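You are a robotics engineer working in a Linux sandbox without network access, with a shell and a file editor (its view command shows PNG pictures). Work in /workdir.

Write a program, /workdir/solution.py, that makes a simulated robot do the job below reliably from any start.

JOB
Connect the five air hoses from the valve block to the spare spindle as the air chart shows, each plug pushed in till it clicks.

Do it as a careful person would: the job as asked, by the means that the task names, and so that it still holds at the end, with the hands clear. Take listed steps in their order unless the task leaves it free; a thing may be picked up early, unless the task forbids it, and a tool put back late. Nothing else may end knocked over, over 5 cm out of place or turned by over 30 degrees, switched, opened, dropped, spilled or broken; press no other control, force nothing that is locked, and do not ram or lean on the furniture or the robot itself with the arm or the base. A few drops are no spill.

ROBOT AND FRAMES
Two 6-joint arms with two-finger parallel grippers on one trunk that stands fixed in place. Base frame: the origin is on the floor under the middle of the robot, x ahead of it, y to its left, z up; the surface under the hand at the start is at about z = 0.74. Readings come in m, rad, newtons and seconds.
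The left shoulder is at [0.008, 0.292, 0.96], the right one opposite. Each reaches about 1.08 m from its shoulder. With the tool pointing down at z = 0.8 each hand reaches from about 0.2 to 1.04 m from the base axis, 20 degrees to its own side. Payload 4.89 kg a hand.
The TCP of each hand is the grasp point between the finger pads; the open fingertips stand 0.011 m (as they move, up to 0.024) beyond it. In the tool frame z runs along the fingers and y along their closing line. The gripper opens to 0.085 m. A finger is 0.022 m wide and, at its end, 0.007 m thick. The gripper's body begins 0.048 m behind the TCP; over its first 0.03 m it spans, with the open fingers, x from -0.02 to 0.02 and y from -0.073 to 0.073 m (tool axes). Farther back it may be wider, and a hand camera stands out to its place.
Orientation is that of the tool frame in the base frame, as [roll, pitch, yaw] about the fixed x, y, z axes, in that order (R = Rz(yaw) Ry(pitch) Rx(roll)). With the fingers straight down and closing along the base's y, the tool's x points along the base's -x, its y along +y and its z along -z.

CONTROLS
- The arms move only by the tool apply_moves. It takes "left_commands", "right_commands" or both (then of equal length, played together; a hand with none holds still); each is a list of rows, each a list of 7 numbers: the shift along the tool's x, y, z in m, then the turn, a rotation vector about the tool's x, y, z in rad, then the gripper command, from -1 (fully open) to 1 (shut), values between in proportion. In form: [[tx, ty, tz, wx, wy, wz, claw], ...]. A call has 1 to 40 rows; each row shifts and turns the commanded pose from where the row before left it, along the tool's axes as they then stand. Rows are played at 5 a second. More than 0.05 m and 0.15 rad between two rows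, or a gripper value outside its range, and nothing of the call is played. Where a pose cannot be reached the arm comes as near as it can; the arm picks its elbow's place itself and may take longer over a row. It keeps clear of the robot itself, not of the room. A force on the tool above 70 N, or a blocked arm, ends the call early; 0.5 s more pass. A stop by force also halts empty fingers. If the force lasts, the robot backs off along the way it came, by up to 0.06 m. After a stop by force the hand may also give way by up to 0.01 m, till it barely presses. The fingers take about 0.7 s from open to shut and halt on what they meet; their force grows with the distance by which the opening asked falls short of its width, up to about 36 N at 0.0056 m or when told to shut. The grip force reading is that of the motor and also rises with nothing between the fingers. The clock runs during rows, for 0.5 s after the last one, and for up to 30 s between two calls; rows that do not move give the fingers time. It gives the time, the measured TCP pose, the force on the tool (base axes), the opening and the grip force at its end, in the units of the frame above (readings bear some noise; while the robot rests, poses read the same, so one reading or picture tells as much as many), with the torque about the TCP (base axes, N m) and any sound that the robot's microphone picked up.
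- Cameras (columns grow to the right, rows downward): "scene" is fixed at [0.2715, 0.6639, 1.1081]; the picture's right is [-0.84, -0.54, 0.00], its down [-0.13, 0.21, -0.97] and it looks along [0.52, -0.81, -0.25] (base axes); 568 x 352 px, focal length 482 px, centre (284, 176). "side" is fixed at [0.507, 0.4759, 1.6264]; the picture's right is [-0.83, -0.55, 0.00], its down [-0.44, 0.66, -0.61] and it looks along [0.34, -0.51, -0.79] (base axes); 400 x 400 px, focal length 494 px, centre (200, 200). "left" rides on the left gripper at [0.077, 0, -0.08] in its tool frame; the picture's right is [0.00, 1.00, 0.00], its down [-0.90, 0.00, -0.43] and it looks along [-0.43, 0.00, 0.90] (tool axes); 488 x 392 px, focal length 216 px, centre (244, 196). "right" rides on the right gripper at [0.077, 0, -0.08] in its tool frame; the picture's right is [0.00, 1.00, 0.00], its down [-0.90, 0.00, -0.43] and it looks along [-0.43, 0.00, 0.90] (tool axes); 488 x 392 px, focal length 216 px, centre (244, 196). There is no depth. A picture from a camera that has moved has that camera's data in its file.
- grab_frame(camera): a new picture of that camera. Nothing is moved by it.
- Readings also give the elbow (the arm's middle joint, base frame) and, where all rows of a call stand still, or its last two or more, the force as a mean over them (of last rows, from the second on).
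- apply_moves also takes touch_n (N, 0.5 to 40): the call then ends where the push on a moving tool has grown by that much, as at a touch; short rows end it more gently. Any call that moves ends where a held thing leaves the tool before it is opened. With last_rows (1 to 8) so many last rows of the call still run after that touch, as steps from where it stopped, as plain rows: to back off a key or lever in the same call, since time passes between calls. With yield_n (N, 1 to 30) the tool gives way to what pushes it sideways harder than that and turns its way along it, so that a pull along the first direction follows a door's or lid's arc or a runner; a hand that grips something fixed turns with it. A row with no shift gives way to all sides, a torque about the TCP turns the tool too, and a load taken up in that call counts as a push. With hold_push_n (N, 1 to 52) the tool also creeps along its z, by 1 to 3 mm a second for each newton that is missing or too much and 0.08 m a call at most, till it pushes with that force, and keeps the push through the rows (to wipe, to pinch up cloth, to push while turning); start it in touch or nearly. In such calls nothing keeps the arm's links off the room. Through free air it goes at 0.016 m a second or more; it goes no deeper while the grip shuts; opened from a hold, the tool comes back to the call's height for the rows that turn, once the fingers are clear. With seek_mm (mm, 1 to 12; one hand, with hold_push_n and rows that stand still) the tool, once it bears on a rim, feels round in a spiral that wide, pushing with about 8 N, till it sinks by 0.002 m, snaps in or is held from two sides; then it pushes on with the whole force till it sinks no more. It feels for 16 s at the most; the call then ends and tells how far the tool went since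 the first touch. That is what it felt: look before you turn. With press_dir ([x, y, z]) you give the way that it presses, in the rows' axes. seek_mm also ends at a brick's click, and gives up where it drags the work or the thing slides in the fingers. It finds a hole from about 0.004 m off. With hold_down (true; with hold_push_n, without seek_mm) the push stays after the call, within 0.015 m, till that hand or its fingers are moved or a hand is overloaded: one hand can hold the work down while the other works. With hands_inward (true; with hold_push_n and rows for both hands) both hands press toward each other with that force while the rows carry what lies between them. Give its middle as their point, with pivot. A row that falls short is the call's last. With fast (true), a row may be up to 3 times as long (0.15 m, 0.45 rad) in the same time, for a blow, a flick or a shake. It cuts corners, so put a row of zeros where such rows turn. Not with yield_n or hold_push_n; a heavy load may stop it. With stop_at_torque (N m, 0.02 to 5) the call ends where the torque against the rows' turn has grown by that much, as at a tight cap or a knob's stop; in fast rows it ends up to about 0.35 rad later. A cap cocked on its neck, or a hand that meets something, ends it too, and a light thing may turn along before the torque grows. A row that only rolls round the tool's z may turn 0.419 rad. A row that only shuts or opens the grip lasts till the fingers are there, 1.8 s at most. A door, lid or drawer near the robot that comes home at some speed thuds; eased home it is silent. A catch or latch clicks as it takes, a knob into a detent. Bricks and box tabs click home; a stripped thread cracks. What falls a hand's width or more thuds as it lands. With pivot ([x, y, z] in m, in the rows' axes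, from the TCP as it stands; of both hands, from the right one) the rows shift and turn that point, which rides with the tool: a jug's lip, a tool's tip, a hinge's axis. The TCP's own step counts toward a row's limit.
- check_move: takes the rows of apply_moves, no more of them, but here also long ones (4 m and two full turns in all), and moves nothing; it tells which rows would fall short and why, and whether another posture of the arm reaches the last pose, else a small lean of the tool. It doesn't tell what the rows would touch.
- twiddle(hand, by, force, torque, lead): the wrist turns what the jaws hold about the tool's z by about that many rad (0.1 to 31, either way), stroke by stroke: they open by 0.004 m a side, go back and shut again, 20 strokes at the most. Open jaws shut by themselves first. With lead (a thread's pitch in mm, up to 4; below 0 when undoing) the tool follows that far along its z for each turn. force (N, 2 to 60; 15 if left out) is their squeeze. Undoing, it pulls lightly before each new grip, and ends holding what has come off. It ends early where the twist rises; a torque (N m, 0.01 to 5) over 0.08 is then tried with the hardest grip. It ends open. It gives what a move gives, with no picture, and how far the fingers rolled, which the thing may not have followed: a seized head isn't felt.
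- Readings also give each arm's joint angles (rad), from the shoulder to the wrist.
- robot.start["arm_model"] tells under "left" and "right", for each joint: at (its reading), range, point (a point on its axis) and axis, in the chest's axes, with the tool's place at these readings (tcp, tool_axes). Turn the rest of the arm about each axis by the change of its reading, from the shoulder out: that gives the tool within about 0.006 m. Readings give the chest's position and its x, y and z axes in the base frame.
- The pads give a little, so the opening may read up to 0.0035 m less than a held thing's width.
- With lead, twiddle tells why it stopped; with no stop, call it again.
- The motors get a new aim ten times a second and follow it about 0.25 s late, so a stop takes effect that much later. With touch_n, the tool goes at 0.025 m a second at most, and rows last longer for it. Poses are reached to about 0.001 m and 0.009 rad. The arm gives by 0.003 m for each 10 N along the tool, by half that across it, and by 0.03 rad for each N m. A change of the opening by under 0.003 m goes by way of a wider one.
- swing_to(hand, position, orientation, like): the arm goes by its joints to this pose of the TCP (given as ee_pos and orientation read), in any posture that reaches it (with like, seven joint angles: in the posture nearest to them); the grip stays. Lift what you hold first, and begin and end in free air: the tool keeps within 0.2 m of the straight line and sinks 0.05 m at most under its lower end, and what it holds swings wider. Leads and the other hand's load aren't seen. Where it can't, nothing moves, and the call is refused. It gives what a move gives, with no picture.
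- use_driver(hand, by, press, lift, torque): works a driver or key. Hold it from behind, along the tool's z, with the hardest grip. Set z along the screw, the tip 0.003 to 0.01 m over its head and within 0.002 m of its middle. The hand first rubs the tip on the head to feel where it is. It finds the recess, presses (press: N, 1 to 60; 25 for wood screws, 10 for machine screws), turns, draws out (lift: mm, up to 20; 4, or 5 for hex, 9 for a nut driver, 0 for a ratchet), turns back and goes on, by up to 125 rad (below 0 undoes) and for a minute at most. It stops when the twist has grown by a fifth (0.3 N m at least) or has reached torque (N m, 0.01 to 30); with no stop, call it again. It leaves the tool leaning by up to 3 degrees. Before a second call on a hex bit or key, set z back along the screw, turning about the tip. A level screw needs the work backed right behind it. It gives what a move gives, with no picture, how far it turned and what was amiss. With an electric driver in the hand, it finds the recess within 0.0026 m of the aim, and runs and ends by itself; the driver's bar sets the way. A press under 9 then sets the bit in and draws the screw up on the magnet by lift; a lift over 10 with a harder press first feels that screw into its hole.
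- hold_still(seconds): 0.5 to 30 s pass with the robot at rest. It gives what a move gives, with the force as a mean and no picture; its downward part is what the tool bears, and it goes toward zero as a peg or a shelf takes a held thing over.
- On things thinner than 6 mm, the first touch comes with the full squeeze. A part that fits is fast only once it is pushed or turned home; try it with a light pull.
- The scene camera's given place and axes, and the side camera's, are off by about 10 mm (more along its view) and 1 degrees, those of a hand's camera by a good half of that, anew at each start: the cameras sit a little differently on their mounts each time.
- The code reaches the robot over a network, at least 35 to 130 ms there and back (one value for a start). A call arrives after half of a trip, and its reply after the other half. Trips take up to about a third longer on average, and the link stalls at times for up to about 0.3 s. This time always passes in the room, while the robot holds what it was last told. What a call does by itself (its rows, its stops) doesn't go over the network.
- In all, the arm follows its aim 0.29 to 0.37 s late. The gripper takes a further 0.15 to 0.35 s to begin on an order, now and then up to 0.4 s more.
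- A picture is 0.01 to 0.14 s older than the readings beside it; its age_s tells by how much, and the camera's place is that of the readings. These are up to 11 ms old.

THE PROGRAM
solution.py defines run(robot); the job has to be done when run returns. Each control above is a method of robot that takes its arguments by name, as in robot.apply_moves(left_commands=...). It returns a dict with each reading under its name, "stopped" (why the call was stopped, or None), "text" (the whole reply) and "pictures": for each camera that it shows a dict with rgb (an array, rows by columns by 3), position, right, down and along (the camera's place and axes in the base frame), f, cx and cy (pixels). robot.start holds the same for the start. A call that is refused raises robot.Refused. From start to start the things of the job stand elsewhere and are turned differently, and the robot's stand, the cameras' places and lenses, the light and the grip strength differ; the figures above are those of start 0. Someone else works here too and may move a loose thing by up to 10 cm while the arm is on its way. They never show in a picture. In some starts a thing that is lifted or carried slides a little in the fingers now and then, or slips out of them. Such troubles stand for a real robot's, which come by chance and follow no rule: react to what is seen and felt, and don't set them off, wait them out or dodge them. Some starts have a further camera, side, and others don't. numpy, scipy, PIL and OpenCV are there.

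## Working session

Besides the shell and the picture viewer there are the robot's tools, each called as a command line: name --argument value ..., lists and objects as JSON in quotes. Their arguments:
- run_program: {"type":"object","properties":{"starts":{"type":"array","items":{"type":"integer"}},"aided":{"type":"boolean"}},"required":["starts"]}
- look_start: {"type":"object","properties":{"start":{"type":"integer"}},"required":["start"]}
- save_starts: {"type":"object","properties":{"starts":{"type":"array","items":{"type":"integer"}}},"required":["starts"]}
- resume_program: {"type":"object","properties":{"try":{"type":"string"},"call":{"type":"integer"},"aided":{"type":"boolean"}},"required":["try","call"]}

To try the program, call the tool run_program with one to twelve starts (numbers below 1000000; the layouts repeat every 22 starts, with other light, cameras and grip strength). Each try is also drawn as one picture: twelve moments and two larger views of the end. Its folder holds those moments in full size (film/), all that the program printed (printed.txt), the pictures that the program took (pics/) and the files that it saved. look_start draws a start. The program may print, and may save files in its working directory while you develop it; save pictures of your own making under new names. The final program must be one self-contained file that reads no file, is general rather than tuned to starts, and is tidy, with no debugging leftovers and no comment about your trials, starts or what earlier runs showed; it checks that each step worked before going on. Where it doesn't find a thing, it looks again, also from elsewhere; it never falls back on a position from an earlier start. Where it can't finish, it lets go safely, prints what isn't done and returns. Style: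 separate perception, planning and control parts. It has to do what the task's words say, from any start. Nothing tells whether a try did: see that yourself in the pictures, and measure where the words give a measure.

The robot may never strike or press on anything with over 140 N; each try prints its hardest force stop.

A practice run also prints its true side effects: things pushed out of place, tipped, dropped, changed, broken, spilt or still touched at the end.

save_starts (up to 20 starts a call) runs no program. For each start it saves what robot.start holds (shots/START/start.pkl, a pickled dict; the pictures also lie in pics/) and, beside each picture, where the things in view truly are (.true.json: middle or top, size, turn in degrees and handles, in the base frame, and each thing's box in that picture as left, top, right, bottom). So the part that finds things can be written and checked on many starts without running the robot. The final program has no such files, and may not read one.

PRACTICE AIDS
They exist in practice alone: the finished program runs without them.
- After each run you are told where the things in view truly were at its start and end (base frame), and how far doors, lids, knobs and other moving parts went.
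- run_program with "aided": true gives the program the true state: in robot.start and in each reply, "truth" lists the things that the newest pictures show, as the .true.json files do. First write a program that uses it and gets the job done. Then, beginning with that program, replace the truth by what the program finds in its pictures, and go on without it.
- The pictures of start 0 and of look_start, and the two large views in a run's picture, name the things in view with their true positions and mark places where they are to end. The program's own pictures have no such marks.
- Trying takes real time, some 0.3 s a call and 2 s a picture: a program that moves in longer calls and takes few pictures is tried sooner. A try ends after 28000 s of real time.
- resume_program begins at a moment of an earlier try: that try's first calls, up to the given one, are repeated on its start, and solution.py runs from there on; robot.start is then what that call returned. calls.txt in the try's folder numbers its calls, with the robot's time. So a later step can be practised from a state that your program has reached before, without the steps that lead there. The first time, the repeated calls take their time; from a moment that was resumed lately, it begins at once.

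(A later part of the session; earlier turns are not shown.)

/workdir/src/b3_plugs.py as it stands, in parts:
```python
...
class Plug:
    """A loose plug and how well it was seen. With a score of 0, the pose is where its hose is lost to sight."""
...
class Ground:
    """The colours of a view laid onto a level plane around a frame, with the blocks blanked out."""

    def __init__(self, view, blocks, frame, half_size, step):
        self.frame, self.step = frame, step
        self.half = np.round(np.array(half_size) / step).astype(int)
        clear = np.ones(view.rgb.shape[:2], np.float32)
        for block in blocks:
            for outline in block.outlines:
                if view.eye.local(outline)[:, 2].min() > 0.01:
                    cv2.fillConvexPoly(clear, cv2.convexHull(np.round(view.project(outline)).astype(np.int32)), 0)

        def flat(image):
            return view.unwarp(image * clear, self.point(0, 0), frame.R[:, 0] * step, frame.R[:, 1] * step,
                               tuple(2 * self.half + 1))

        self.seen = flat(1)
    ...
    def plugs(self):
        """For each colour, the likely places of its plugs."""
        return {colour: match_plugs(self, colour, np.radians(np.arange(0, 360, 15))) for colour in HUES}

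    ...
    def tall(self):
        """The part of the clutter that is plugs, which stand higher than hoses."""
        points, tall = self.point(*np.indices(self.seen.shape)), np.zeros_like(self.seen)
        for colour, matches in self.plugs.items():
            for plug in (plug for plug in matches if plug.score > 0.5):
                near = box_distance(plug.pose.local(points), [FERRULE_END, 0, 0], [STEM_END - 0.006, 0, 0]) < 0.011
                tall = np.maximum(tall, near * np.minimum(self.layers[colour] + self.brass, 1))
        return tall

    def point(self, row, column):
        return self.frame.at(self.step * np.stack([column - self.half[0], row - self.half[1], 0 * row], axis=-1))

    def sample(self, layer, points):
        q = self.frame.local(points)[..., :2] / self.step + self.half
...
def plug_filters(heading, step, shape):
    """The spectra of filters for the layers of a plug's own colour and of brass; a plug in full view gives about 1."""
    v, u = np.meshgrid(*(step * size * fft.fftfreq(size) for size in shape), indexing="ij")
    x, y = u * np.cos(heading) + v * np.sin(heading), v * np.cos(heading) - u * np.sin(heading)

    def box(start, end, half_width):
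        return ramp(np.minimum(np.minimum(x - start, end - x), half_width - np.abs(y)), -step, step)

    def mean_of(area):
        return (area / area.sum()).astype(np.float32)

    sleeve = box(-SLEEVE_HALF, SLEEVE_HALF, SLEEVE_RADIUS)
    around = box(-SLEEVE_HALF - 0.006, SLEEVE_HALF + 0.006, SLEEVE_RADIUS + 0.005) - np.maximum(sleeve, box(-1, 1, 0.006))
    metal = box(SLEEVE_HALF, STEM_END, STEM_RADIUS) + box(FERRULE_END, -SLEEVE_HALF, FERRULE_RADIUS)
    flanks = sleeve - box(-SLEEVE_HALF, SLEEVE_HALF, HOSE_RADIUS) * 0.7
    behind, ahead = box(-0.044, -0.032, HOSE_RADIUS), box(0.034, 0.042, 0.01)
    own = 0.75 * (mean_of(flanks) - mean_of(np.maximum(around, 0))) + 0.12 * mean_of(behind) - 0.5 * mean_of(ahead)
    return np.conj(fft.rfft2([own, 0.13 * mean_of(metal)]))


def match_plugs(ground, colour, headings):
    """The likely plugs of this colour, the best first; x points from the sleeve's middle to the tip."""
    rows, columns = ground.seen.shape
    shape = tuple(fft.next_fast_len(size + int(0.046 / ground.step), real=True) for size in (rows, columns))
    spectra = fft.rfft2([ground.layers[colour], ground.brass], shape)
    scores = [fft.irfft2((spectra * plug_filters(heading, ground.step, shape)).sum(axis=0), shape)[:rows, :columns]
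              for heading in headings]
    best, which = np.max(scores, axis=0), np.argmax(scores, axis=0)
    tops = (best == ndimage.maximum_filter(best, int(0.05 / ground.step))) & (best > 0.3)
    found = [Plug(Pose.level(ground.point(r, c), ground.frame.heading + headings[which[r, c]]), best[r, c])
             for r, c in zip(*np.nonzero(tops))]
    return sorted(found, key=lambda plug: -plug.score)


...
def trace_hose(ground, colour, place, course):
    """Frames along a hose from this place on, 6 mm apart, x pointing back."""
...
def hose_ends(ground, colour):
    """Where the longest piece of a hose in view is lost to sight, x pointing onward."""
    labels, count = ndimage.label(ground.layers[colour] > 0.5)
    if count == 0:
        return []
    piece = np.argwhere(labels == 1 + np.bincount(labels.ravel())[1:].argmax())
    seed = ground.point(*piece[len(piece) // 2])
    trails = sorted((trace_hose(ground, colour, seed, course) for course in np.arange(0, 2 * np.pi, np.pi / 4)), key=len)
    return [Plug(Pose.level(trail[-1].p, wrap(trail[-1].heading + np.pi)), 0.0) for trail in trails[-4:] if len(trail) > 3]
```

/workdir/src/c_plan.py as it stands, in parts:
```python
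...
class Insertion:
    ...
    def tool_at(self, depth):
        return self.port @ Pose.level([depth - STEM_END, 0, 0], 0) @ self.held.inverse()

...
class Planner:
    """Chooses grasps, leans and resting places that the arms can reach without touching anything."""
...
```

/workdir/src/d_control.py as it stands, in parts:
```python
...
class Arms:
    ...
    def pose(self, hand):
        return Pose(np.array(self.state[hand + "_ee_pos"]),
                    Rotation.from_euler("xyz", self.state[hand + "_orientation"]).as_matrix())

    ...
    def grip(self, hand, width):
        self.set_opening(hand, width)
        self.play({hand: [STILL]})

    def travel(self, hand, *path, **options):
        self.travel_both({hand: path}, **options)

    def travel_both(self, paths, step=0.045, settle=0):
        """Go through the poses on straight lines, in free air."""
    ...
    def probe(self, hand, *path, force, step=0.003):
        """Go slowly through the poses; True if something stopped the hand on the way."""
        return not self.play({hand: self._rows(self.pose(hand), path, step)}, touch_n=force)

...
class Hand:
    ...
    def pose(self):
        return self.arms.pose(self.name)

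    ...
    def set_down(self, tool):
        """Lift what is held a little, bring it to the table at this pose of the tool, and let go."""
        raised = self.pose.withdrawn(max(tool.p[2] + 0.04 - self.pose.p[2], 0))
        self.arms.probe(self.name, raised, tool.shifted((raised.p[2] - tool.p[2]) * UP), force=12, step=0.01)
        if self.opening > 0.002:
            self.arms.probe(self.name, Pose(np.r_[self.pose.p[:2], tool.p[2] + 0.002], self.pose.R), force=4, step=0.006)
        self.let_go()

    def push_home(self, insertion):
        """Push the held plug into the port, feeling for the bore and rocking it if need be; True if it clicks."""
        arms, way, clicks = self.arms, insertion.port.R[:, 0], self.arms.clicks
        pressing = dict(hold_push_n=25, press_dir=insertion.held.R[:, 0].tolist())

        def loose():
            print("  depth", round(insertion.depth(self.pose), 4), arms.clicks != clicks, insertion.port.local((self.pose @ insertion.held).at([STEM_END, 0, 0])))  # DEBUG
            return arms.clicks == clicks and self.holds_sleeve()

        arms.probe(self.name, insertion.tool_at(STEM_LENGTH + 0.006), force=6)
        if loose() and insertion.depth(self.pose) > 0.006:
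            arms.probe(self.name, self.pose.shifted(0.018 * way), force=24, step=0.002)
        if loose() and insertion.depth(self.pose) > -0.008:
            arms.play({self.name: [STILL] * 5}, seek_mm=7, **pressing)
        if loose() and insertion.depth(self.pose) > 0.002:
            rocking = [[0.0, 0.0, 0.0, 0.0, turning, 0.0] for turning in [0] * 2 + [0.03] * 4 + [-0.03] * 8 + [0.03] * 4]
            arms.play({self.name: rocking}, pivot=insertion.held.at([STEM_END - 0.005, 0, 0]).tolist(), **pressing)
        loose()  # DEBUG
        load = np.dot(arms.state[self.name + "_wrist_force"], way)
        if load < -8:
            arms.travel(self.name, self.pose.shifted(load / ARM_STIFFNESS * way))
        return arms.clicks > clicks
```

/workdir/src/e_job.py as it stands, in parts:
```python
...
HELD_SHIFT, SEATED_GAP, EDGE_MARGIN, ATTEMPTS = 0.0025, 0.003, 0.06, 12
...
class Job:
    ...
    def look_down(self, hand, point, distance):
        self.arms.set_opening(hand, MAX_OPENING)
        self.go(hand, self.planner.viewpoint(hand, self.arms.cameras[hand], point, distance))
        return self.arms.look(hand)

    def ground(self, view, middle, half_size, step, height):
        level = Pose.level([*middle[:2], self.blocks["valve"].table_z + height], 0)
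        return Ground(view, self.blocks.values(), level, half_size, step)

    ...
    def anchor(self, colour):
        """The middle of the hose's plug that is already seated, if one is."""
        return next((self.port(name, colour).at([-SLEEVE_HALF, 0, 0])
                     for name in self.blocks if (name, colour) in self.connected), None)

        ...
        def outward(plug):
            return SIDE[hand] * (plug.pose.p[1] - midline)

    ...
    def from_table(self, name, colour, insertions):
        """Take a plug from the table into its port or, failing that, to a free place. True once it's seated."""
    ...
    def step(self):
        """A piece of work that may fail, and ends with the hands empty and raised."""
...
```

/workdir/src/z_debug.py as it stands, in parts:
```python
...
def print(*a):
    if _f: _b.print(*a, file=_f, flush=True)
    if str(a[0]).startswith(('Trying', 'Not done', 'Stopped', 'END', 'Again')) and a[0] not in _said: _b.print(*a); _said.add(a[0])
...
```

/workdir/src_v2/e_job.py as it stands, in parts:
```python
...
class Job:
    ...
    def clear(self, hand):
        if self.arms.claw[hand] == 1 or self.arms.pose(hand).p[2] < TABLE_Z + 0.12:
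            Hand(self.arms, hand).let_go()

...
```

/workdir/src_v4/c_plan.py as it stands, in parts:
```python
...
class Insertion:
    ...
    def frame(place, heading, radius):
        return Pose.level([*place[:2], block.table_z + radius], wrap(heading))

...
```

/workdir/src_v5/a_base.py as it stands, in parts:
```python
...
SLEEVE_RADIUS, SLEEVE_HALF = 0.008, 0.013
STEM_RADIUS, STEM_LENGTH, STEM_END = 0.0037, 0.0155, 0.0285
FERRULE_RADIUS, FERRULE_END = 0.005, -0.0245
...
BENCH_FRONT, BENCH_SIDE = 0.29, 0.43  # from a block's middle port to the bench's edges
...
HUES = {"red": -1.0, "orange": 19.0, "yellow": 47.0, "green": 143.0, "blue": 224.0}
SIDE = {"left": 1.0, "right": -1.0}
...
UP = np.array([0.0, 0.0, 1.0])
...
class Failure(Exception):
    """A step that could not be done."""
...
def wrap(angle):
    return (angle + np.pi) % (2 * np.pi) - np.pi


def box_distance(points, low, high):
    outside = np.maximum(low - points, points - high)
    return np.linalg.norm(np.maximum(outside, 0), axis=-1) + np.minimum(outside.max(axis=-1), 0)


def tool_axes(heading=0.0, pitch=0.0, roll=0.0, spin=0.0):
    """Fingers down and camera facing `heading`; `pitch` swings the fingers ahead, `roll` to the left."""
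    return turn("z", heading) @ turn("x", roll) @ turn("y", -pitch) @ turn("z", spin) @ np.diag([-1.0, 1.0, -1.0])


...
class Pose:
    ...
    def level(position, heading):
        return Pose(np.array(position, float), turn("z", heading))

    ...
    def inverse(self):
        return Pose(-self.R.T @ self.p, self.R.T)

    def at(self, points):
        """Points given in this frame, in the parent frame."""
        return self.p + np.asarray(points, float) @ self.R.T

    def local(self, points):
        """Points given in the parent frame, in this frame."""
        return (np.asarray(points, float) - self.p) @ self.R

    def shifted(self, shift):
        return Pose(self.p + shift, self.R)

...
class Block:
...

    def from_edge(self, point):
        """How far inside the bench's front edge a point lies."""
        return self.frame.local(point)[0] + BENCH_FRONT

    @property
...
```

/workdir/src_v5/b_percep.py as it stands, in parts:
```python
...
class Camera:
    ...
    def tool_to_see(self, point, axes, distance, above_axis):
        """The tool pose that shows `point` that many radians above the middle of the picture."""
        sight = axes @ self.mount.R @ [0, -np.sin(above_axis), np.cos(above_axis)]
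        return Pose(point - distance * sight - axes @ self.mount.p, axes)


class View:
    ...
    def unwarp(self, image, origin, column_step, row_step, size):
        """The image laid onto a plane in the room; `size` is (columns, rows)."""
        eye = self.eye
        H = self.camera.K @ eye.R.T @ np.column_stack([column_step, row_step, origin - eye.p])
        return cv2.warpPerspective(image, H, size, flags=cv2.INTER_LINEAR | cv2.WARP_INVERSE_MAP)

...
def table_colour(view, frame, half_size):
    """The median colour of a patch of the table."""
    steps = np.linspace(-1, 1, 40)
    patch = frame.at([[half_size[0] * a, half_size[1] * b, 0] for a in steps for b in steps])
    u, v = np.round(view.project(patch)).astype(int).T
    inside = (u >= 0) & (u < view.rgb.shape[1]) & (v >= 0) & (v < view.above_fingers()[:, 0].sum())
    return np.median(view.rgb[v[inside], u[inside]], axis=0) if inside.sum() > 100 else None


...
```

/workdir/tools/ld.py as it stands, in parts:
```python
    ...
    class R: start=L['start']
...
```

```bash
cd /workdir; cat src/e_job.py src/z_debug.py
```

```text
# ======================================================================================
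# The job
# ======================================================================================

PORT_VIEWS = [dict(pitch=0.85), dict(pitch=0.55, spin=0.8), dict(pitch=0.4, roll=0.35),
              dict(pitch=0.4, roll=-0.35), dict(pitch=0.55, spin=-0.8)]
HELD_SHIFT, SEATED_GAP, EDGE_MARGIN, ATTEMPTS = 0.0025, 0.003, 0.06, 12


@contextmanager
def may_fail():
    """A step whose failure is told, and then made good by the steps after it."""
    try:
        yield
    except Failure as failure:
        print(f"Trying again: {failure}.")


class Job:
    def __init__(self, robot):
        self.arms = Arms(robot)
        self.blocks, self.hands, self.chart, self.planner = {}, {}, None, None
        self.connected, self.offered, self.tried, self.secured = set(), set(), defaultdict(list), Counter()

    # ---------------------------------------------------------------- survey

    def find_blocks(self):
        arms, views = self.arms, []
        for x, y, z in ((0.76, 0.0, 1.0), (0.68, 0.06, 1.06), (0.72, -0.04, 1.1)):
            for hand in SIDE:
                arms.set_opening(hand, MAX_OPENING)
            arms.travel_both({hand: [Pose(np.array([x, y + 0.22 * SIDE[hand] - 0.04, z]), tool_axes(pitch=0.3))]
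                            for hand in SIDE})
            for hand in SIDE:
                view = arms.look(hand)
                view.camera.table_colour = table_colour(view, Pose.level([0.76, view.eye.p[1], TABLE_Z], 0), (0.1, 0.2))
                views.append(view)
            found = find_blocks(views)
            if min(score for score, _ in found.values()) > 0.25:
                self.blocks = {name: block for name, (_, block) in found.items()}
                self.hands = dict(zip(sorted(found, key=lambda name: -self.blocks[name].frame.p[1]), SIDE))
                return
        raise Failure("the valve block and the spindle were not found")

    def measure_ports(self):
        """Fit both blocks and cameras; returns the lettering above the ports."""
        arms, views, labels, trusted = self.arms, {name: [] for name in self.blocks}, {}, {}
        for distance, above_axis in ((0.2, 0.2), (0.23, 0.1), (0.18, 0.3)):
            for lean in PORT_VIEWS:
                arms.travel_both({hand: [arms.cameras[hand].tool_to_see(
                    self.blocks[name].frame.p, tool_axes(self.blocks[name].frame.heading, **lean), distance, above_axis)]
                    for name, hand in self.hands.items()}, settle=1)
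                for name, hand in self.hands.items():
                    views[name].append(arms.look(hand))
            for name in self.blocks:
                self.blocks[name], trusted[name] = calibrate(views[name], self.blocks[name])
                labels[name] = port_labels(views[name][-len(PORT_VIEWS)], self.blocks[name])
            if all(trusted.values()):
                return labels
        raise Failure("the ports could not be measured")

    def read_chart(self, labels):
        middle = np.mean([block.frame.p for block in self.blocks.values()], axis=0)
        for hand, shift in product(("right", "left"), ([0.03, 0, 0.25], [-0.04, 0.06, 0.25], [-0.04, -0.07, 0.23])):
            self.go(hand, Pose(middle + shift, tool_axes(pitch=0.95)))
            self.chart = read_chart(self.arms.look(hand), labels)
            if self.chart:
                return
        raise Failure("the air chart could not be read")

    # ---------------------------------------------------------------- getting about and looking

    def park_pose(self, hand):
        block = next(self.blocks[name] for name in self.hands if self.hands[name] == hand)
        return Pose(block.frame.at([-0.27, 0.17 * SIDE[hand], 0.27]), tool_axes())

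    def park(self, hand):
        if np.linalg.norm(self.arms.pose(hand).p - self.park_pose(hand).p) > 0.02:
            self.arms.travel(hand, self.park_pose(hand))

    def go(self, hand, pose):
        """Bring one empty hand to a pose in free air, and the other out of its way."""
        self.park(OTHER[hand])
        self.arms.travel(hand, pose, settle=1)

    def look_down(self, hand, point, distance):
        self.arms.set_opening(hand, MAX_OPENING)
        self.go(hand, self.planner.viewpoint(hand, self.arms.cameras[hand], point, distance))
        return self.arms.look(hand)

    def ground(self, view, middle, half_size, step, height):
        level = Pose.level([*middle[:2], self.blocks["valve"].table_z + height], 0)
        return Ground(view, self.blocks.values(), level, half_size, step)

    def port(self, name, colour):
        return self.blocks[name].port(self.chart[name][colour])

    def anchor(self, colour):
        """The middle of the hose's plug that is already seated, if one is."""
        return next((self.port(name, colour).at([-SLEEVE_HALF, 0, 0])
                     for name in self.blocks if (name, colour) in self.connected), None)

    def gaps(self, name, colours):
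        """How far each of these plugs stands out of its port; None where it isn't in it."""
        gaps = dict.fromkeys(colours)
        for aside in (0.0, 0.06):
            view = self.look_down(self.hands[name], self.blocks[name].frame.at([-0.06, aside * SIDE[self.hands[name]], 0]), 0.26)
            for colour in colours:
                shift = sleeve_shift(view, colour, self.port(name, colour) @ Pose.level([-SLEEVE_HALF, 0, 0], 0))
                if shift is not None and (gaps[colour] is None or -shift < gaps[colour]):
                    gaps[colour] = -shift
            print("  gaps", {c: g if g is None else round(g * 1e3, 1) for c, g in gaps.items()})  # DEBUG
            if all(gap is not None and gap < SEATED_GAP for gap in gaps.values()):
                break
        return gaps

    def find_plug(self, name, colour):
        """The hose's loose plug on this block's side, or else where the hose is lost to sight; with the ground."""
        hand, block, anchor = self.hands[name], self.blocks[name], self.anchor(colour)
        midline = np.mean([other.frame.p[1] for other in self.blocks.values()])

        def outward(plug):
            return SIDE[hand] * (plug.pose.p[1] - midline)

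        def is_wanted(plug, view):
            if anchor is None:
                return outward(plug) > 0
            return np.linalg.norm(view.project(plug.pose.p) - view.project(anchor)) > 25

        found = []
        for ahead, aside, distance in ((-0.15, 0.11, 0.35), (-0.15, -0.06, 0.33), (-0.25, 0.16, 0.3)):
            middle = block.frame.at([ahead, aside * SIDE[hand], -PORT_HEIGHT])
            view = self.look_down(hand, middle, distance)
            ground = self.ground(view, middle, (0.27, 0.38), 0.002, SLEEVE_RADIUS)
            plugs = [refine_plug(view, self.blocks.values(), colour, plug, 0.004) for plug in ground.plugs[colour][:4]]
            print("  cand", [(round(float(q.score), 2), q.pose.p[:2].round(3).tolist(), round(float(q.pose.heading), 2)) for q in plugs])  # DEBUG
            plugs = [plug for plug in plugs if plug.in_sight] + ([] if found else hose_ends(ground, colour))
            found += [(plug, ground) for plug in plugs if is_wanted(plug, view)]
            if any(not plug.covered for plug, _ in found):
                break
        if not found:
            raise Failure(f"the {colour} hose's loose end was not seen")
        return max(found, key=lambda pair: (pair[0].score, outward(pair[0])))

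    # ---------------------------------------------------------------- one plug

    def choose_grasp(self, name, colour, pitches):
        """A grasp on the plug or its hose, by the other hand if need be; with the plug's pose and the ground."""
        hand, block, tried = self.hands[name], self.blocks[name], self.tried[name, colour]
        plug, ground = self.find_plug(name, colour)
        plug, hose = plug_with_hose(ground, colour, plug)
        holds = holds_on(plug, hose, block)
        rough = (self.planner.best_grasp(hand, ground, holds, pitches, 0.005, tried)
                 or self.planner.best_grasp(OTHER[hand], ground, holds, (), 0.005, tried))
        if not rough:
            raise Failure(f"the {colour} hose can't be gripped as it lies")
        plug, holds, close = self.look_closely(colour, rough, plug, block)
        grasp = self.planner.best_grasp(rough.hand, close, holds, pitches if rough.hand == hand else (), 0.003, tried)
        tried.append((grasp or rough).hold.frame.p)
        if not grasp:
            raise Failure(f"the {colour} hose does not lie as it seemed to")
        return grasp, plug.pose, ground

    def look_closely(self, colour, grasp, plug, block):
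        """Look from just above a grasp; returns the plug, the holds that are really there, and the ground."""
        self.arms.set_opening(grasp.hand, MAX_OPENING)
        self.go(grasp.hand, grasp.above)
        view, hold = self.arms.look(grasp.hand), grasp.hold
        ground = self.ground(view, hold.frame.p, (0.09, 0.09), 0.001, hold.height)
        if not hold.on_plug:
            frame = centre_on_hose(ground, colour, hold.frame)
            return plug, [replace(hold, frame=frame)] if frame else [], ground
        plug = plug_again(view, self.blocks.values(), colour, plug)
        holds = holds_on(plug, [], block) if plug else []
        return plug, [other for other in holds if np.dot(other.frame.R[:, 0], hold.frame.R[:, 0]) > 0], ground

    def bring_to_port(self, hand, colour, insertion):
        """Carry the plug before its port, and check that it has stayed in its place in the fingers."""
        arms, before = self.arms, insertion.tool_at(-0.025)
        arms.travel(hand.name, hand.pose.shifted(0.09 * UP), step=0.02)
        if hand.holds_sleeve():
            arms.travel(hand.name, before.shifted(0.05 * UP), before, insertion.tool_at(-0.012), step=0.025, settle=2)
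        if not hand.holds_sleeve():
            raise Failure(f"the {colour} plug has slipped")
        shift = sleeve_shift(arms.look(hand.name), colour, hand.pose @ insertion.held)
        print("  HELD", insertion.held.p, shift if shift is None else round(shift * 1e3, 1), round(float(np.arcsin(insertion.held.R[2, 0])), 3))  # DEBUG
        if shift is None or abs(shift) > HELD_SHIFT:
            raise Failure(f"the {colour} plug has slid in the fingers")
        arms.travel(hand.name, insertion.tool_at(-0.006), settle=1)

    def from_table(self, name, colour, insertions):
        """Take a plug from the table into its port or, failing that, to a free place. True once it's seated."""
        grasp, plug, ground = self.choose_grasp(name, colour, insertions)
        hand, insertion = Hand(self.arms, grasp.hand), None
        print("  grasp", grasp.hand[0], grasp.tool.p[:2].round(3), grasp.tool.R[:, 2].round(2), "h", round(tool_heading(grasp.tool), 2), "r", grasp.hold.radius, "o", round(grasp.opening * 1e3), "cost", round(grasp.cost, 2), "fit", grasp.insertion_pitch)  # DEBUG
        if grasp.opening == 0:
            hand.rake(grasp)
            return False
        hand.close_on(grasp)
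        if grasp.insertion_pitch is not None and hand.holds_sleeve():
            insertion = insertions[grasp.insertion_pitch]
            insertion.held.p = hand.pose.local(plug.p) * [1, 0, 1]
            with may_fail():
                self.bring_to_port(hand, colour, insertion)
                self.offered.add((name, colour))
                if hand.push_home(insertion):
                    return True
                raise Failure(f"the {colour} plug did not click in")
        in_port = insertion and np.linalg.norm(hand.pose.p - insertion.tool_at(0.012).p) < 0.012
        if hand.opening > 0.002 and not in_port:
            if insertion:
                self.arms.probe(hand.name, hand.pose.shifted(-0.02 * insertion.port.R[:, 0]), force=12, step=0.005)
            rest = self.planner.resting_pose(self.hands[name], ground, colour, plug, grasp, self.blocks[name],
                                             self.anchor(colour))
            print("  resting", rest.p[:2].round(3), round(tool_heading(rest), 2))  # DEBUG
            hand.set_down(rest)
        return False

    def from_port(self, name, colour, gap):
        """Grip a plug that hangs in its port, and push it home. True once it's seated."""
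        hand = Hand(self.arms, self.hands[name])
        insertion = next(iter(self.planner.insertions(hand.name, self.port(name, colour)).values()))
        tool = insertion.tool_at(STEM_LENGTH - gap)
        self.arms.set_opening(hand.name, 2 * SLEEVE_RADIUS + 0.012)
        self.go(hand.name, tool.withdrawn(0.06).shifted([-0.03, 0, 0.04]))
        if self.arms.probe(hand.name, tool.withdrawn(0.035), tool, force=4, step=0.005):
            raise Failure("the fingers came down on something")
        self.arms.grip(hand.name, 0)
        return hand.holds_sleeve() and hand.push_home(insertion)

    def attempt(self, name, colour):
        """One go at connecting a plug."""
        gap = self.gaps(name, [colour])[colour] if (name, colour) in self.offered else None
        if gap is None:
            self.offered.discard((name, colour))
            seated = self.from_table(name, colour, self.planner.insertions(self.hands[name], self.port(name, colour)))
        else:
            seated = self.from_port(name, colour, gap) or gap < SEATED_GAP
        if seated:
            self.connected.add((name, colour))

    # ---------------------------------------------------------------- all plugs

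    @contextmanager
    def step(self):
        """A piece of work that may fail, and ends with the hands empty and raised."""
        self.planner.taken_ports = [self.port(*plug) for plug in self.connected]
        with may_fail():
            yield
        for hand in SIDE:
            if self.arms.claw[hand] == 1 or self.arms.pose(hand).p[2] < TABLE_Z + 0.1:
                with may_fail():
                    Hand(self.arms, hand).let_go()

    def ends_near_edge(self):
        """The hoses whose loose spindle end lies so near the bench's edge that other hoses could push it off."""
        hand, block = self.hands["spindle"], self.blocks["spindle"]
        self.arms.set_opening(hand, MAX_OPENING)
        self.park(hand)
        middle = block.frame.at([0.04 - BENCH_FRONT, 0.13 * SIDE[hand], 0])
        ground = self.ground(self.arms.look(hand), middle, (0.1, 0.3), 0.002, SLEEVE_RADIUS)
        print("  edge", {c[0]: [(round(float(q.score), 2), round(float(block.from_edge(q.pose.p)), 3)) for q in ground.plugs[c][:1] if q.score > 0.45] for c in HUES})  # DEBUG
        return [colour for colour in HUES if ("spindle", colour) not in self.connected
                and any(plug.score > 0.55 and block.from_edge(plug.pose.p) < EDGE_MARGIN for plug in ground.plugs[colour])]

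    def secure_ends(self, next_plug):
        endangered = []
        with self.step():
            endangered = self.ends_near_edge()
        for colour in endangered:
            if ("spindle", colour) != next_plug and self.secured[colour] < 3:
                self.secured[colour] += 1
                print("PLUG secure", colour)  # DEBUG
                with self.step():
                    self.from_table("spindle", colour, insertions={})

    def connect_block(self, name):
        """From the inner port outward, so that no hose winds round another; a stubborn plug waits its turn."""
        waiting = sorted((colour for colour in HUES if (name, colour) not in self.connected),
                         key=lambda colour: -SIDE[self.hands[name]] * self.chart[name][colour])
        attempts, failures = Counter(), Counter()
        while waiting:
            colour = waiting.pop(0)
            if not attempts[colour]:
                self.secure_ends((name, colour))
            print("PLUG", name, colour, attempts[colour])  # DEBUG
            attempts[colour] += 1
            failures[colour] += 1
            with self.step():
                self.attempt(name, colour)
                failures[colour] = 0
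            if (name, colour) not in self.connected and attempts[colour] < ATTEMPTS:
                waiting.insert(failures[colour] // 2 + (attempts[colour] % 4 == 0), colour)

    def inspect(self, name):
        for colour, gap in self.gaps(name, list(HUES)).items():
            if gap is None or gap > SEATED_GAP:
                self.connected.discard((name, colour))

    def run(self):
        self.find_blocks()
        labels = self.measure_ports()
        self.planner = Planner(self.arms.robot.start, self.blocks.values())
        self.read_chart(labels)
        for _ in range(3):
            for name in self.blocks:
                self.connect_block(name)
            for name in reversed(self.blocks):
                with self.step():
                    self.inspect(name)
            if len(self.connected) == 2 * len(HUES):
                break
        for hand in SIDE:
            self.park(hand)


def run(robot):
    job = Job(robot)
    try:
        job.run()
    except Failure as failure:
        print(f"Stopped: {failure}.")
    for name, colour in product(("valve", "spindle"), HUES):
        if (name, colour) not in job.connected:
            print(f"Not done: the {colour} hose is not connected to the {name}.")


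# ---- DEBUG TAIL
import pickle as _pickle, time as _time, builtins as _b, traceback as _tb
np.set_printoptions(precision=4, suppress=True, linewidth=170)
DBG = []
_f = None
_said = set()
def print(*a):
    if _f: _b.print(*a, file=_f, flush=True)
    if str(a[0]).startswith(('Trying', 'Not done', 'Stopped', 'END', 'Again')) and a[0] not in _said: _b.print(*a); _said.add(a[0])
class _Log:
    def __init__(s, robot):
        s.r = robot; s.start = robot.start; s.Refused = robot.Refused; s.calls = []; s.t = 0
    def __getattr__(s, name):
        def call(**k):
            rep = getattr(s.r, name)(**k)
            s.calls.append((name, k, rep)); s.last = rep
            if name == 'apply_moves':
                s.t = rep['time_s']
                txt = [l[:150] for l in rep['text'].split('\n') if not l.startswith(('left_', 'right_', 'chest', 'time_s', 'left joints', 'right joints'))]
                for h in ('left', 'right'):
                    if h + '_commands' in k:
                        print(f"     #{len(s.calls)} t={rep['time_s']} {h[0]} n={len(k[h+'_commands'])}", rep[h + '_ee_pos'], 'w', rep[h + '_width'], 'F', rep[h + '_wrist_force'], {a: b for a, b in k.items() if 'commands' not in a and a != 'press_dir'} or '', txt or '')
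            else:
                print(f"     #{len(s.calls)} {name} {k if name == 'grab_frame' else ''}")
            return rep
        return call
_run = run
def run(robot):
    global _f
    _f = open('debug.txt', 'w')
    L = _Log(robot)
    try:
        _run(L)
    except Exception:
        print('Stopped EXC', _tb.format_exc()[-900:])
        raise
    finally:
        _pickle.dump({'start': robot.start, 'calls': L.calls}, open('log.pkl', 'wb'))
        print('END t', L.t, 'calls', len(L.calls), 'cpu', round(_time.process_time()))
```

```bash
cd /workdir; cp -r src src_v6; cp solution.py solution_v6_debug.py
python3 - <<'EOF'
import re
def sub(path, old, new):
    s = open(path).read()
    assert s.count(old) == 1, (path, old, s.count(old))
    open(path, 'w').write(s.replace(old, new))

sub('src/a_base.py', '''    def from_edge(self, point):
        """How far inside the bench's front edge a point lies."""
        return self.frame.local(point)[0] + BENCH_FRONT
''', '''    def from_edge(self, points):
        """How far inside the bench's front edge points lie."""
        return self.frame.local(points)[..., 0] + BENCH_FRONT
''')

sub('src/b_percep.py', '''    return np.median(view.rgb[v[inside], u[inside]], axis=0) if inside.sum() > 100 else None
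''', '''    return np.median(view.rgb[v[inside], u[inside]], axis=0)
''')

sub('src/b3_plugs.py', '''    """The colours of a view laid onto a level plane around a frame, with the blocks blanked out."""
''', '''    """The colours of a view laid onto a level plane around a frame, without the blocks and what is off the bench."""
''')
sub('src/b3_plugs.py', '''        def flat(image):
            return view.unwarp(image * clear, self.point(0, 0), frame.R[:, 0] * step, frame.R[:, 1] * step,
                               tuple(2 * self.half + 1))
''', '''        size = tuple(2 * self.half + 1)
        self.points = self.point(*np.indices(size[::-1]))
        on_bench = np.all([block.from_edge(self.points) > -STEM_END for block in blocks], axis=0)

        def flat(image):
            steps = step * frame.R[:, 0], step * frame.R[:, 1]
            return on_bench * view.unwarp(image * clear, self.points[0, 0], *steps, size)
''')
sub('src/b3_plugs.py', '''        points, tall = self.point(*np.indices(self.seen.shape)), np.zeros_like(self.seen)
        for colour, matches in self.plugs.items():
            for plug in (plug for plug in matches if plug.score > 0.5):
                near = box_distance(plug.pose.local(points), [FERRULE_END, 0, 0], [STEM_END - 0.006, 0, 0]) < 0.011
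                tall = np.maximum(tall, near * np.minimum(self.layers[colour] + self.brass, 1))
        return tall

    def point(self, row, column):
        return self.frame.at(self.step * np.stack([column - self.half[0], row - self.half[1], 0 * row], axis=-1))

''', '''        tall = np.zeros_like(self.seen)
        for colour, matches in self.plugs.items():
            for plug in (plug for plug in matches if plug.score > 0.5):
                off_axis = box_distance(plug.pose.local(self.points), [FERRULE_END, 0, 0], [STEM_END - 0.006, 0, 0])
                tall = np.maximum(tall, (off_axis < 0.011) * np.minimum(self.layers[colour] + self.brass, 1))
        return tall

''')
sub('src/b3_plugs.py', '''        size = tuple(2 * self.half + 1)
        self.points = self.point(*np.indices(size[::-1]))
''', '''        size = tuple(2 * self.half + 1)
        rows, columns = np.indices(size[::-1])
        self.points = frame.at(step * np.dstack([columns - self.half[0], rows - self.half[1], 0 * rows]))
''')
sub('src/b3_plugs.py', 'Pose.level(ground.point(r, c),', 'Pose.level(ground.points[r, c],')
sub('src/b3_plugs.py', '''    seed = ground.point(*piece[len(piece) // 2])
    trails = sorted((trace_hose(ground, colour, seed, course) for course in np.arange(0, 2 * np.pi, np.pi / 4)), key=len)
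    return [Plug(Pose.level(trail[-1].p, wrap(trail[-1].heading + np.pi)), 0.0) for trail in trails[-4:] if len(trail) > 3]
''', '''    seed = ground.points[tuple(piece[len(piece) // 2])]
    trails = sorted((trace_hose(ground, colour, seed, course) for course in np.pi / 4 * np.arange(8)), key=len)
    ends = [trail[-1] for trail in trails[-4:] if len(trail) > 3]
    return [Plug(Pose.level(end.p, wrap(end.heading + np.pi)), 0.0) for end in ends]
''')
sub('src/b3_plugs.py', '''    around = box(-SLEEVE_HALF - 0.006, SLEEVE_HALF + 0.006, SLEEVE_RADIUS + 0.005) - np.maximum(sleeve, box(-1, 1, 0.006))
''', '''    around = (box(-SLEEVE_HALF - 0.006, SLEEVE_HALF + 0.006, SLEEVE_RADIUS + 0.005)
              - np.maximum(sleeve, box(-1, 1, 0.006)))
''')

sub('src/e_job.py', '''        found = []
        for ahead, aside, distance in''', '''        def promise(plug):
            in_vain = sum(np.linalg.norm(place - plug.pose.p) < 0.045 for place in self.tried[name, colour])
            return plug.score - 0.2 * in_vain * plug.covered, outward(plug)

        found = []
        for ahead, aside, distance in''')
sub('src/e_job.py', '''key=lambda pair: (pair[0].score, outward(pair[0])))''', '''key=lambda pair: promise(pair[0]))''')
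sub('src/e_job.py', '''            view = self.look_down(self.hands[name], self.blocks[name].frame.at([-0.06, aside * SIDE[self.hands[name]], 0]), 0.26)
''', '''            view = self.look_down(hand, self.blocks[name].frame.at([-0.06, aside * SIDE[hand], 0]), 0.26)
''')
sub('src/e_job.py', '''        gaps = dict.fromkeys(colours)
''', '''        hand, gaps = self.hands[name], dict.fromkeys(colours)
''')
sub('src/e_job.py', '''                            for hand in SIDE})
''', '''                              for hand in SIDE})
''')
sub('src/e_job.py', '''                arms.travel_both({hand: [arms.cameras[hand].tool_to_see(
                    self.blocks[name].frame.p, tool_axes(self.blocks[name].frame.heading, **lean), distance, above_axis)]
                    for name, hand in self.hands.items()}, settle=1)
''', '''                paths = {}
                for name, hand in self.hands.items():
                    row = self.blocks[name].frame
                    axes = tool_axes(row.heading, **lean)
                    paths[hand] = [arms.cameras[hand].tool_to_see(row.p, axes, distance, above_axis)]
                arms.travel_both(paths, settle=1)
''')
sub('src/e_job.py', '''        return [colour for colour in HUES if ("spindle", colour) not in self.connected
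                and any(plug.score > 0.55 and block.from_edge(plug.pose.p) < EDGE_MARGIN for plug in ground.plugs[colour])]
''', '''        return [colour for colour, plugs in ground.plugs.items() if ("spindle", colour) not in self.connected
                and any(plug.score > 0.55 and block.from_edge(plug.pose.p) < EDGE_MARGIN for plug in plugs)]
''')
sub('src/d_control.py', '''            self.arms.probe(self.name, Pose(np.r_[self.pose.p[:2], tool.p[2] + 0.002], self.pose.R), force=4, step=0.006)
''', '''            lowered = self.pose.shifted((tool.p[2] + 0.002 - self.pose.p[2]) * UP)
            self.arms.probe(self.name, lowered, force=4, step=0.006)
''')
sub('src/d_control.py', '''            rocking = [[0.0, 0.0, 0.0, 0.0, turning, 0.0] for turning in [0] * 2 + [0.03] * 4 + [-0.03] * 8 + [0.03] * 4]
''', '''            rocking = [[0.0, 0.0, 0.0, 0.0, tilt, 0.0] for tilt in [0] * 2 + [0.03] * 4 + [-0.03] * 8 + [0.03] * 4]
''')
EOF
cat > build.sh <<'EOF'
cd /workdir
PARTS="src/a_base.py src/b_percep.py src/b2_chart.py src/b3_plugs.py src/c_plan.py src/d_control.py src/e_job.py"
case "$1" in
  final) cat $PARTS | grep -v '# DEBUG' | python3 -c "import sys; sys.stdout.write(sys.stdin.read().rstrip() + '\n')" > solution.py;;
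  fault) cat $PARTS src/z_debug.py src/z_fault.py > solution.py;;
  *) cat $PARTS src/z_debug.py > solution.py;;
esac
python3 -c "import solution"
EOF
cat > src/z_fault.py <<'EOF'


# ---- FAULT INJECTION (test build only)
MODE = ("drop",)
_state = {}
def _rng(job):
    if 'rng' not in _state:
        _state['rng'] = np.random.default_rng(int(abs(job.arms.robot.start['left_ee_pos'][0]) * 1e4))
        _state['drops'] = Counter()
    return _state['rng']
_bring = Job.bring_to_port
def _bring_faulty(self, hand, colour, insertion):
    rng = _rng(self)
    if "drop" in MODE and rng.random() < 0.45 and _state['drops'][hand.name, colour] < 2:
        _state['drops'][hand.name, colour] += 1
        arms, f = self.arms, rng.uniform(-0.15, 1.3)
        lift, before = hand.pose.shifted(0.09 * UP), insertion.tool_at(-0.025)
        goal = before.shifted(0.05 * UP)
        arms.travel(hand.name, lift, step=0.02)
        g = float(np.clip(f, 0, 1))
        mid = Pose(lift.p + g * (goal.p - lift.p), lift.R @ Rotation.from_rotvec(g * Rotation.from_matrix(lift.R.T @ goal.R).as_rotvec()).as_matrix())
        if f > 1:
            mid = mid.shifted(-(f - 1) / 0.3 * 0.05 * UP)
        arms.travel(hand.name, mid, step=0.025)
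        arms.grip(hand.name, 0.035)
        arms.grip(hand.name, 0)
        print("  INJECT drop", colour, round(f, 2), hand.opening)
        raise Failure("injected drop")
    return _bring(self, hand, colour, insertion)
Job.bring_to_port = _bring_faulty

_connect = Job.connect_block
def _connect_faulty(self, name):
    rng = _rng(self)
    if "edge" in MODE and name == "spindle" and 'edge' not in _state:
        _state['edge'] = True
        colour = list(HUES)[rng.integers(5)]
        block = self.blocks["spindle"]
        keep = Planner.resting_pose
        def over(planner, hand, ground, colour, plug, grasp, block, anchor):
            spot = block.frame.at([-BENCH_FRONT - 0.06, 0.0, 0]); spot[2] = plug.p[2]
            spot[1] = max(plug.p[1], anchor[1] - 0.38)
            return Pose.level(spot, plug.heading) @ (plug.inverse() @ grasp.tool)
        Planner.resting_pose = over
        print("PLUG INJECT edge", colour)
        with self.step():
            self.from_table("spindle", colour, insertions={})
        Planner.resting_pose = keep
        self.tried.clear()
    return _connect(self, name)
Job.connect_block = _connect_faulty
EOF
sh build.sh final; awk 'length > 120 {print FILENAME": "FNR}' solution.py; wc -l solution.py
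sed -i 's/^MODE = .*/MODE = ("edge",)/' src/z_fault.py; sh build.sh fault; cat tools/q4.py | head -40; cat tools/rp.py | head -40
```

```text
1303 solution.py
from rp import *
S=build(ALL)
for run,ks,kc,c,taken in (('016_start62',(186,188,190),192,'green',(0,1)),('016_start52',(160,),162,'red',()),('016_start65',(190,192,194),196,'blue',(0,))):
    J,V,L=surveyed(S,run); b=J.blocks['spindle']
    J.planner.taken_ports=[b.port(i) for i in taken]+[J.blocks['valve'].port(i) for i in range(5)]
    ins=J.planner.insertions('right',J.port('spindle',c))
    for k in ks:
        v=V[k]; g=J.ground(v,b.frame.at([-0.15,-0.11,-0.042]),(0.27,0.38),0.002,0.008)
        if not g.plugs[c]: continue
        pl=S.refine_plug(v,J.blocks.values(),c,g.plugs[c][0],0.004)
        pl,hose=S.plug_with_hose(g,c,pl)
        G=J.planner.best_grasp('right',g,S.holds_on(pl,hose,b),ins,0.005)
        print(run,k,round(pl.score,2),pl.pose.p,round(pl.pose.heading,2),len(hose),G and (G.hold.frame.p,G.hold.radius,G.opening,round(G.cost,2)))
    p2=S.plug_again(V[kc],J.blocks.values(),c,pl)
    if p2:
        g2=J.ground(V[kc],pl.pose.p,(0.09,0.09),0.001,0.008)
        G=J.planner.best_grasp('right',g2,S.holds_on(p2,[],b),ins,0.003)
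        print('  ->',G and (G.hold.frame.p,G.hold.radius,G.opening,round(G.cost,2)))
# offline reconstruction of the surveyed job from a run's log
from ld import *
class Stop(Exception): pass
class Fake:
    class Refused(Exception): pass
    def __init__(s,L): s.start=L['start']; s.calls=L['calls']; s.i=0
    def __getattr__(s,name):
        def call(**k):
            n,kk,rep=s.calls[s.i]; s.i+=1
            assert n==name,(n,name,s.i)
            return rep
        return call
def surveyed(S,run):
    import os
    S.DBG=[]; S.print=lambda *a:None
    L=pickle.load(open(f'/workdir/runs/{run}/log.pkl','rb'))
    J=S.Job(Fake(L))
    cache=f'/workdir/runs/{run}/survey.pkl'
    if os.path.exists(cache):
        P=pickle.load(open(cache,'rb'))
        for h in S.SIDE: J.arms.cameras[h].error=P['err'][h]; J.arms.cameras[h].table_colour=P['tc'][h]
        J.blocks={k:S.Block(S.Pose(*P[k])) for k in ('valve','spindle')}; J.hands={'valve':'left','spindle':'right'}
    else:
        J.find_blocks(); J.measure_ports()
        pickle.dump({'err':{h:J.arms.cameras[h].error for h in S.SIDE},'tc':{h:J.arms.cameras[h].table_colour for h in S.SIDE},**{k:(b.frame.p,b.frame.R) for k,b in J.blocks.items()}},open(cache,'wb'))
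    J.planner=S.Planner(L['start'],J.blocks.values())
    J.chart={'valve': {'blue': 0, 'red': 1, 'yellow': 2, 'green': 3, 'orange': 4}, 'spindle': {'blue': 1, 'red': 0, 'yellow': 4, 'green': 2, 'orange': 3}}
    V={}
    for i,(n,k,rep) in enumerate(L['calls'],1):
        if n=='grab_frame':
            h=k['camera']; V[i]=S.View(rep['pictures'][h]['rgb'],J.arms.pose(h),J.arms.cameras[h]); V[i].hand=h
        elif 'left_ee_pos' in rep: J.arms.state=rep
    del S.print
    return J,V,L
np.set_printoptions(precision=3,suppress=True,linewidth=200)
```

run_program --starts '[44,50,54,57]' --aided true

```text
start 44: the program ran to its end; ended at 1473 s after 815 calls; force stops 0; side effects: none; picture: runs/019_start44/film.png
truly, at the start (base frame, m): green air hose middle [0.698, -0.087, 0.744]; green hose plug middle [0.765, 0.237, 0.748], turned 166.0 degrees; green hose plug middle [0.693, -0.417, 0.748], turned 8.0 degrees; blue air hose middle [0.66, -0.234, 0.744]; blue hose plug middle [0.68, 0.087, 0.748], turned -2.0 degrees; blue hose plug middle [0.637, -0.555, 0.748], turned 179.0 degrees; orange air hose middle [0.807, -0.29, 0.744]; orange hose plug middle [0.783, 0.04, 0.748], turned 174.0 degrees; orange hose plug middle [0.865, -0.617, 0.748], turned 10.0 degrees; red air hose middle [0.712, -0.098, 0.745]; red hose plug middle [0.705, 0.22, 0.748], turned 173.0 degrees; red hose plug middle [0.755, -0.415, 0.748], turned 5.0 degrees; yellow air hose middle [0.85, -0.065, 0.744]; yellow hose plug middle [0.89, 0.266, 0.748], turned -6.0 degrees; yellow hose plug middle [0.801, -0.394, 0.748], turned 179.0 degrees
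truly, at the end (base frame, m): green air hose middle [0.709, -0.183, 0.76]; green hose plug middle [0.864, -0.069, 0.782], turned -89.0 degrees; green hose plug middle [0.864, -0.355, 0.782], turned -90.0 degrees; blue air hose middle [0.725, -0.112, 0.77]; blue hose plug middle [0.864, 0.093, 0.782], turned -89.0 degrees; blue hose plug middle [0.864, -0.301, 0.782], turned -88.0 degrees; orange air hose middle [0.622, -0.174, 0.66]; orange hose plug middle [0.864, -0.123, 0.782], turned -84.0 degrees; orange hose plug middle [0.543, -0.197, 0.381], turned 166.0 degrees; red air hose middle [0.709, -0.108, 0.759]; red hose plug middle [0.864, 0.039, 0.782], turned -82.0 degrees; red hose plug middle [0.864, -0.247, 0.782], turned -91.0 degrees; yellow air hose middle [0.627, -0.122, 0.673]; yellow hose plug middle [0.864, -0.015, 0.781], turned -84.0 degrees; yellow hose plug middle [0.542, -0.166, 0.406], turned 144.0 degrees
Trying again: the blue plug has slid in the fingers.
Trying again: the orange hose does not lie as it seemed to.
Trying again: the yellow hose can't be gripped as it lies.
Trying again: the yellow hose does not lie as it seemed to.
Trying again: the fingers came down on something.
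Not done: the orange hose is not connected to the spindle.
Not done: the yellow hose is not connected to the spindle.
END t 1472.7 calls 815 cpu 236

start 50: the program ran to its end; ended at 1063 s after 577 calls; force stops 0; side effects: none; picture: runs/019_start50/film.png
truly, at the start (base frame, m): green air hose middle [0.637, -0.005, 0.744]; green hose plug middle [0.653, 0.328, 0.748], turned -2.0 degrees; green hose plug middle [0.619, -0.338, 0.748], turned 176.0 degrees; blue air hose middle [0.672, -0.043, 0.744]; blue hose plug middle [0.686, 0.278, 0.748], turned 0.0 degrees; blue hose plug middle [0.654, -0.364, 0.748], turned 176.0 degrees; orange air hose middle [0.709, 0.022, 0.744]; orange hose plug middle [0.701, 0.355, 0.748], turned -176.0 degrees; orange hose plug middle [0.717, -0.311, 0.748], turned 2.0 degrees; red air hose middle [0.763, -0.028, 0.746]; red hose plug middle [0.79, 0.292, 0.748], turned 175.0 degrees; red hose plug middle [0.784, -0.346, 0.748], turned 11.0 degrees; yellow air hose middle [0.771, 0.076, 0.744]; yellow hose plug middle [0.751, 0.402, 0.748], turned -11.0 degrees; yellow hose plug middle [0.792, -0.25, 0.748], turned 170.0 degrees
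truly, at the end (base frame, m): green air hose middle [0.714, 0.027, 0.76]; green hose plug middle [0.864, 0.131, 0.782], turned -89.0 degrees; green hose plug middle [0.864, -0.155, 0.782], turned -94.0 degrees; blue air hose middle [0.728, 0.081, 0.76]; blue hose plug middle [0.864, 0.293, 0.782], turned 53.0 degrees; blue hose plug middle [0.864, -0.101, 0.782], turned -93.0 degrees; orange air hose middle [0.722, -0.058, 0.761]; orange hose plug middle [0.864, 0.077, 0.782], turned 88.0 degrees; orange hose plug middle [0.864, -0.209, 0.782], turned -112.0 degrees; red air hose middle [0.715, 0.072, 0.761]; red hose plug middle [0.864, 0.239, 0.782], turned 87.0 degrees; red hose plug middle [0.864, -0.047, 0.782], turned -101.0 degrees; yellow air hose middle [0.643, 0.068, 0.711]; yellow hose plug middle [0.864, 0.185, 0.782], turned -90.0 degrees; yellow hose plug middle [0.536, -0.009, 0.488], turned 130.0 degrees
Trying again: the yellow hose does not lie as it seemed to.
Not done: the yellow hose is not connected to the spindle.
END t 1063.1 calls 577 cpu 145

start 54: the program ran to its end; ended at 881 s after 512 calls; force stops 0; side effects: none; picture: runs/019_start54/film.png
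truly, at the start (base frame, m): green air hose middle [0.653, -0.046, 0.744]; green hose plug middle [0.654, 0.288, 0.748], turned 1.0 degrees; green hose plug middle [0.651, -0.379, 0.748], turned 179.0 degrees; blue air hose middle [0.689, -0.093, 0.744]; blue hose plug middle [0.689, 0.229, 0.748], turned 152.0 degrees; blue hose plug middle [0.69, -0.414, 0.748], turned 9.0 degrees; orange air hose middle [0.733, -0.105, 0.744]; orange hose plug middle [0.73, 0.229, 0.748], turned 1.0 degrees; orange hose plug middle [0.734, -0.438, 0.748], turned 180.0 degrees; red air hose middle [0.852, 0.041, 0.744]; red hose plug middle [0.868, 0.362, 0.748], turned 176.0 degrees; red hose plug middle [0.838, -0.28, 0.748], turned -2.0 degrees; yellow air hose middle [0.813, -0.105, 0.744]; yellow hose plug middle [0.837, 0.227, 0.748], turned -3.0 degrees; yellow hose plug middle [0.787, -0.438, 0.748], turned 175.0 degrees
truly, at the end (base frame, m): green air hose middle [0.702, -0.113, 0.762]; green hose plug middle [0.864, 0.031, 0.782], turned -87.0 degrees; green hose plug middle [0.864, -0.255, 0.782], turned -115.0 degrees; blue air hose middle [0.725, -0.009, 0.764]; blue hose plug middle [0.864, 0.193, 0.782], turned -88.0 degrees; blue hose plug middle [0.864, -0.201, 0.782], turned -94.0 degrees; orange air hose middle [0.705, -0.174, 0.76]; orange hose plug middle [0.864, -0.023, 0.782], turned -89.0 degrees; orange hose plug middle [0.864, -0.309, 0.782], turned -91.0 degrees; red air hose middle [0.71, -0.01, 0.757]; red hose plug middle [0.864, 0.139, 0.782], turned 68.0 degrees; red hose plug middle [0.864, -0.147, 0.782], turned -93.0 degrees; yellow air hose middle [0.645, -0.086, 0.704]; yellow hose plug middle [0.864, 0.085, 0.782], turned -62.0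 degrees; yellow hose plug middle [0.542, -0.176, 0.469], turned -165.0 degrees
Trying again: the yellow hose does not lie as it seemed to.
Trying again: the yellow hose can't be gripped as it lies.
Not done: the yellow hose is not connected to the spindle.
END t 881.0 calls 512 cpu 136

start 57: the program ran to its end; ended at 901 s after 504 calls; force stops 0; side effects: none; picture: runs/019_start57/film.png
truly, at the start (base frame, m): green air hose middle [0.696, 0.036, 0.745]; green hose plug middle [0.715, 0.368, 0.748], turned 173.0 degrees; green hose plug middle [0.649, -0.292, 0.748], turned -16.0 degrees; blue air hose middle [0.667, -0.086, 0.744]; blue hose plug middle [0.667, 0.232, 0.748], turned 171.0 degrees; blue hose plug middle [0.678, -0.405, 0.748], turned -6.0 degrees; orange air hose middle [0.729, -0.111, 0.744]; orange hose plug middle [0.739, 0.223, 0.748], turned -1.0 degrees; orange hose plug middle [0.717, -0.444, 0.748], turned 177.0 degrees; red air hose middle [0.805, -0.116, 0.745]; red hose plug middle [0.781, 0.201, 0.748], turned -3.0 degrees; red hose plug middle [0.862, -0.431, 0.748], turned -173.0 degrees; yellow air hose middle [0.836, 0.001, 0.744]; yellow hose plug middle [0.83, 0.334, 0.748], turned 1.0 degrees; yellow hose plug middle [0.795, -0.326, 0.748], turned 159.0 degrees
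truly, at the end (base frame, m): green air hose middle [0.618, 0.039, 0.655]; green hose plug middle [0.864, 0.031, 0.782], turned -88.0 degrees; green hose plug middle [0.54, 0.041, 0.368], turned -179.0 degrees; blue air hose middle [0.726, -0.001, 0.764]; blue hose plug middle [0.864, 0.193, 0.782], turned 88.0 degrees; blue hose plug middle [0.864, -0.201, 0.782], turned -91.0 degrees; orange air hose middle [0.702, -0.169, 0.758]; orange hose plug middle [0.864, -0.023, 0.782], turned -89.0 degrees; orange hose plug middle [0.864, -0.309, 0.782], turned -89.0 degrees; red air hose middle [0.711, -0.018, 0.757]; red hose plug middle [0.864, 0.139, 0.782], turned -88.0 degrees; red hose plug middle [0.864, -0.147, 0.782], turned -90.0 degrees; yellow air hose middle [0.734, -0.135, 0.758]; yellow hose plug middle [0.864, 0.085, 0.782], turned -89.0 degrees; yellow hose plug middle [0.864, -0.363, 0.782], turned -91.0 degrees
Trying again: the green hose can't be gripped as it lies.
Trying again: the green hose does not lie as it seemed to.
Not done: the green hose is not connected to the spindle.
END t 901.1 calls 504 cpu 130
```

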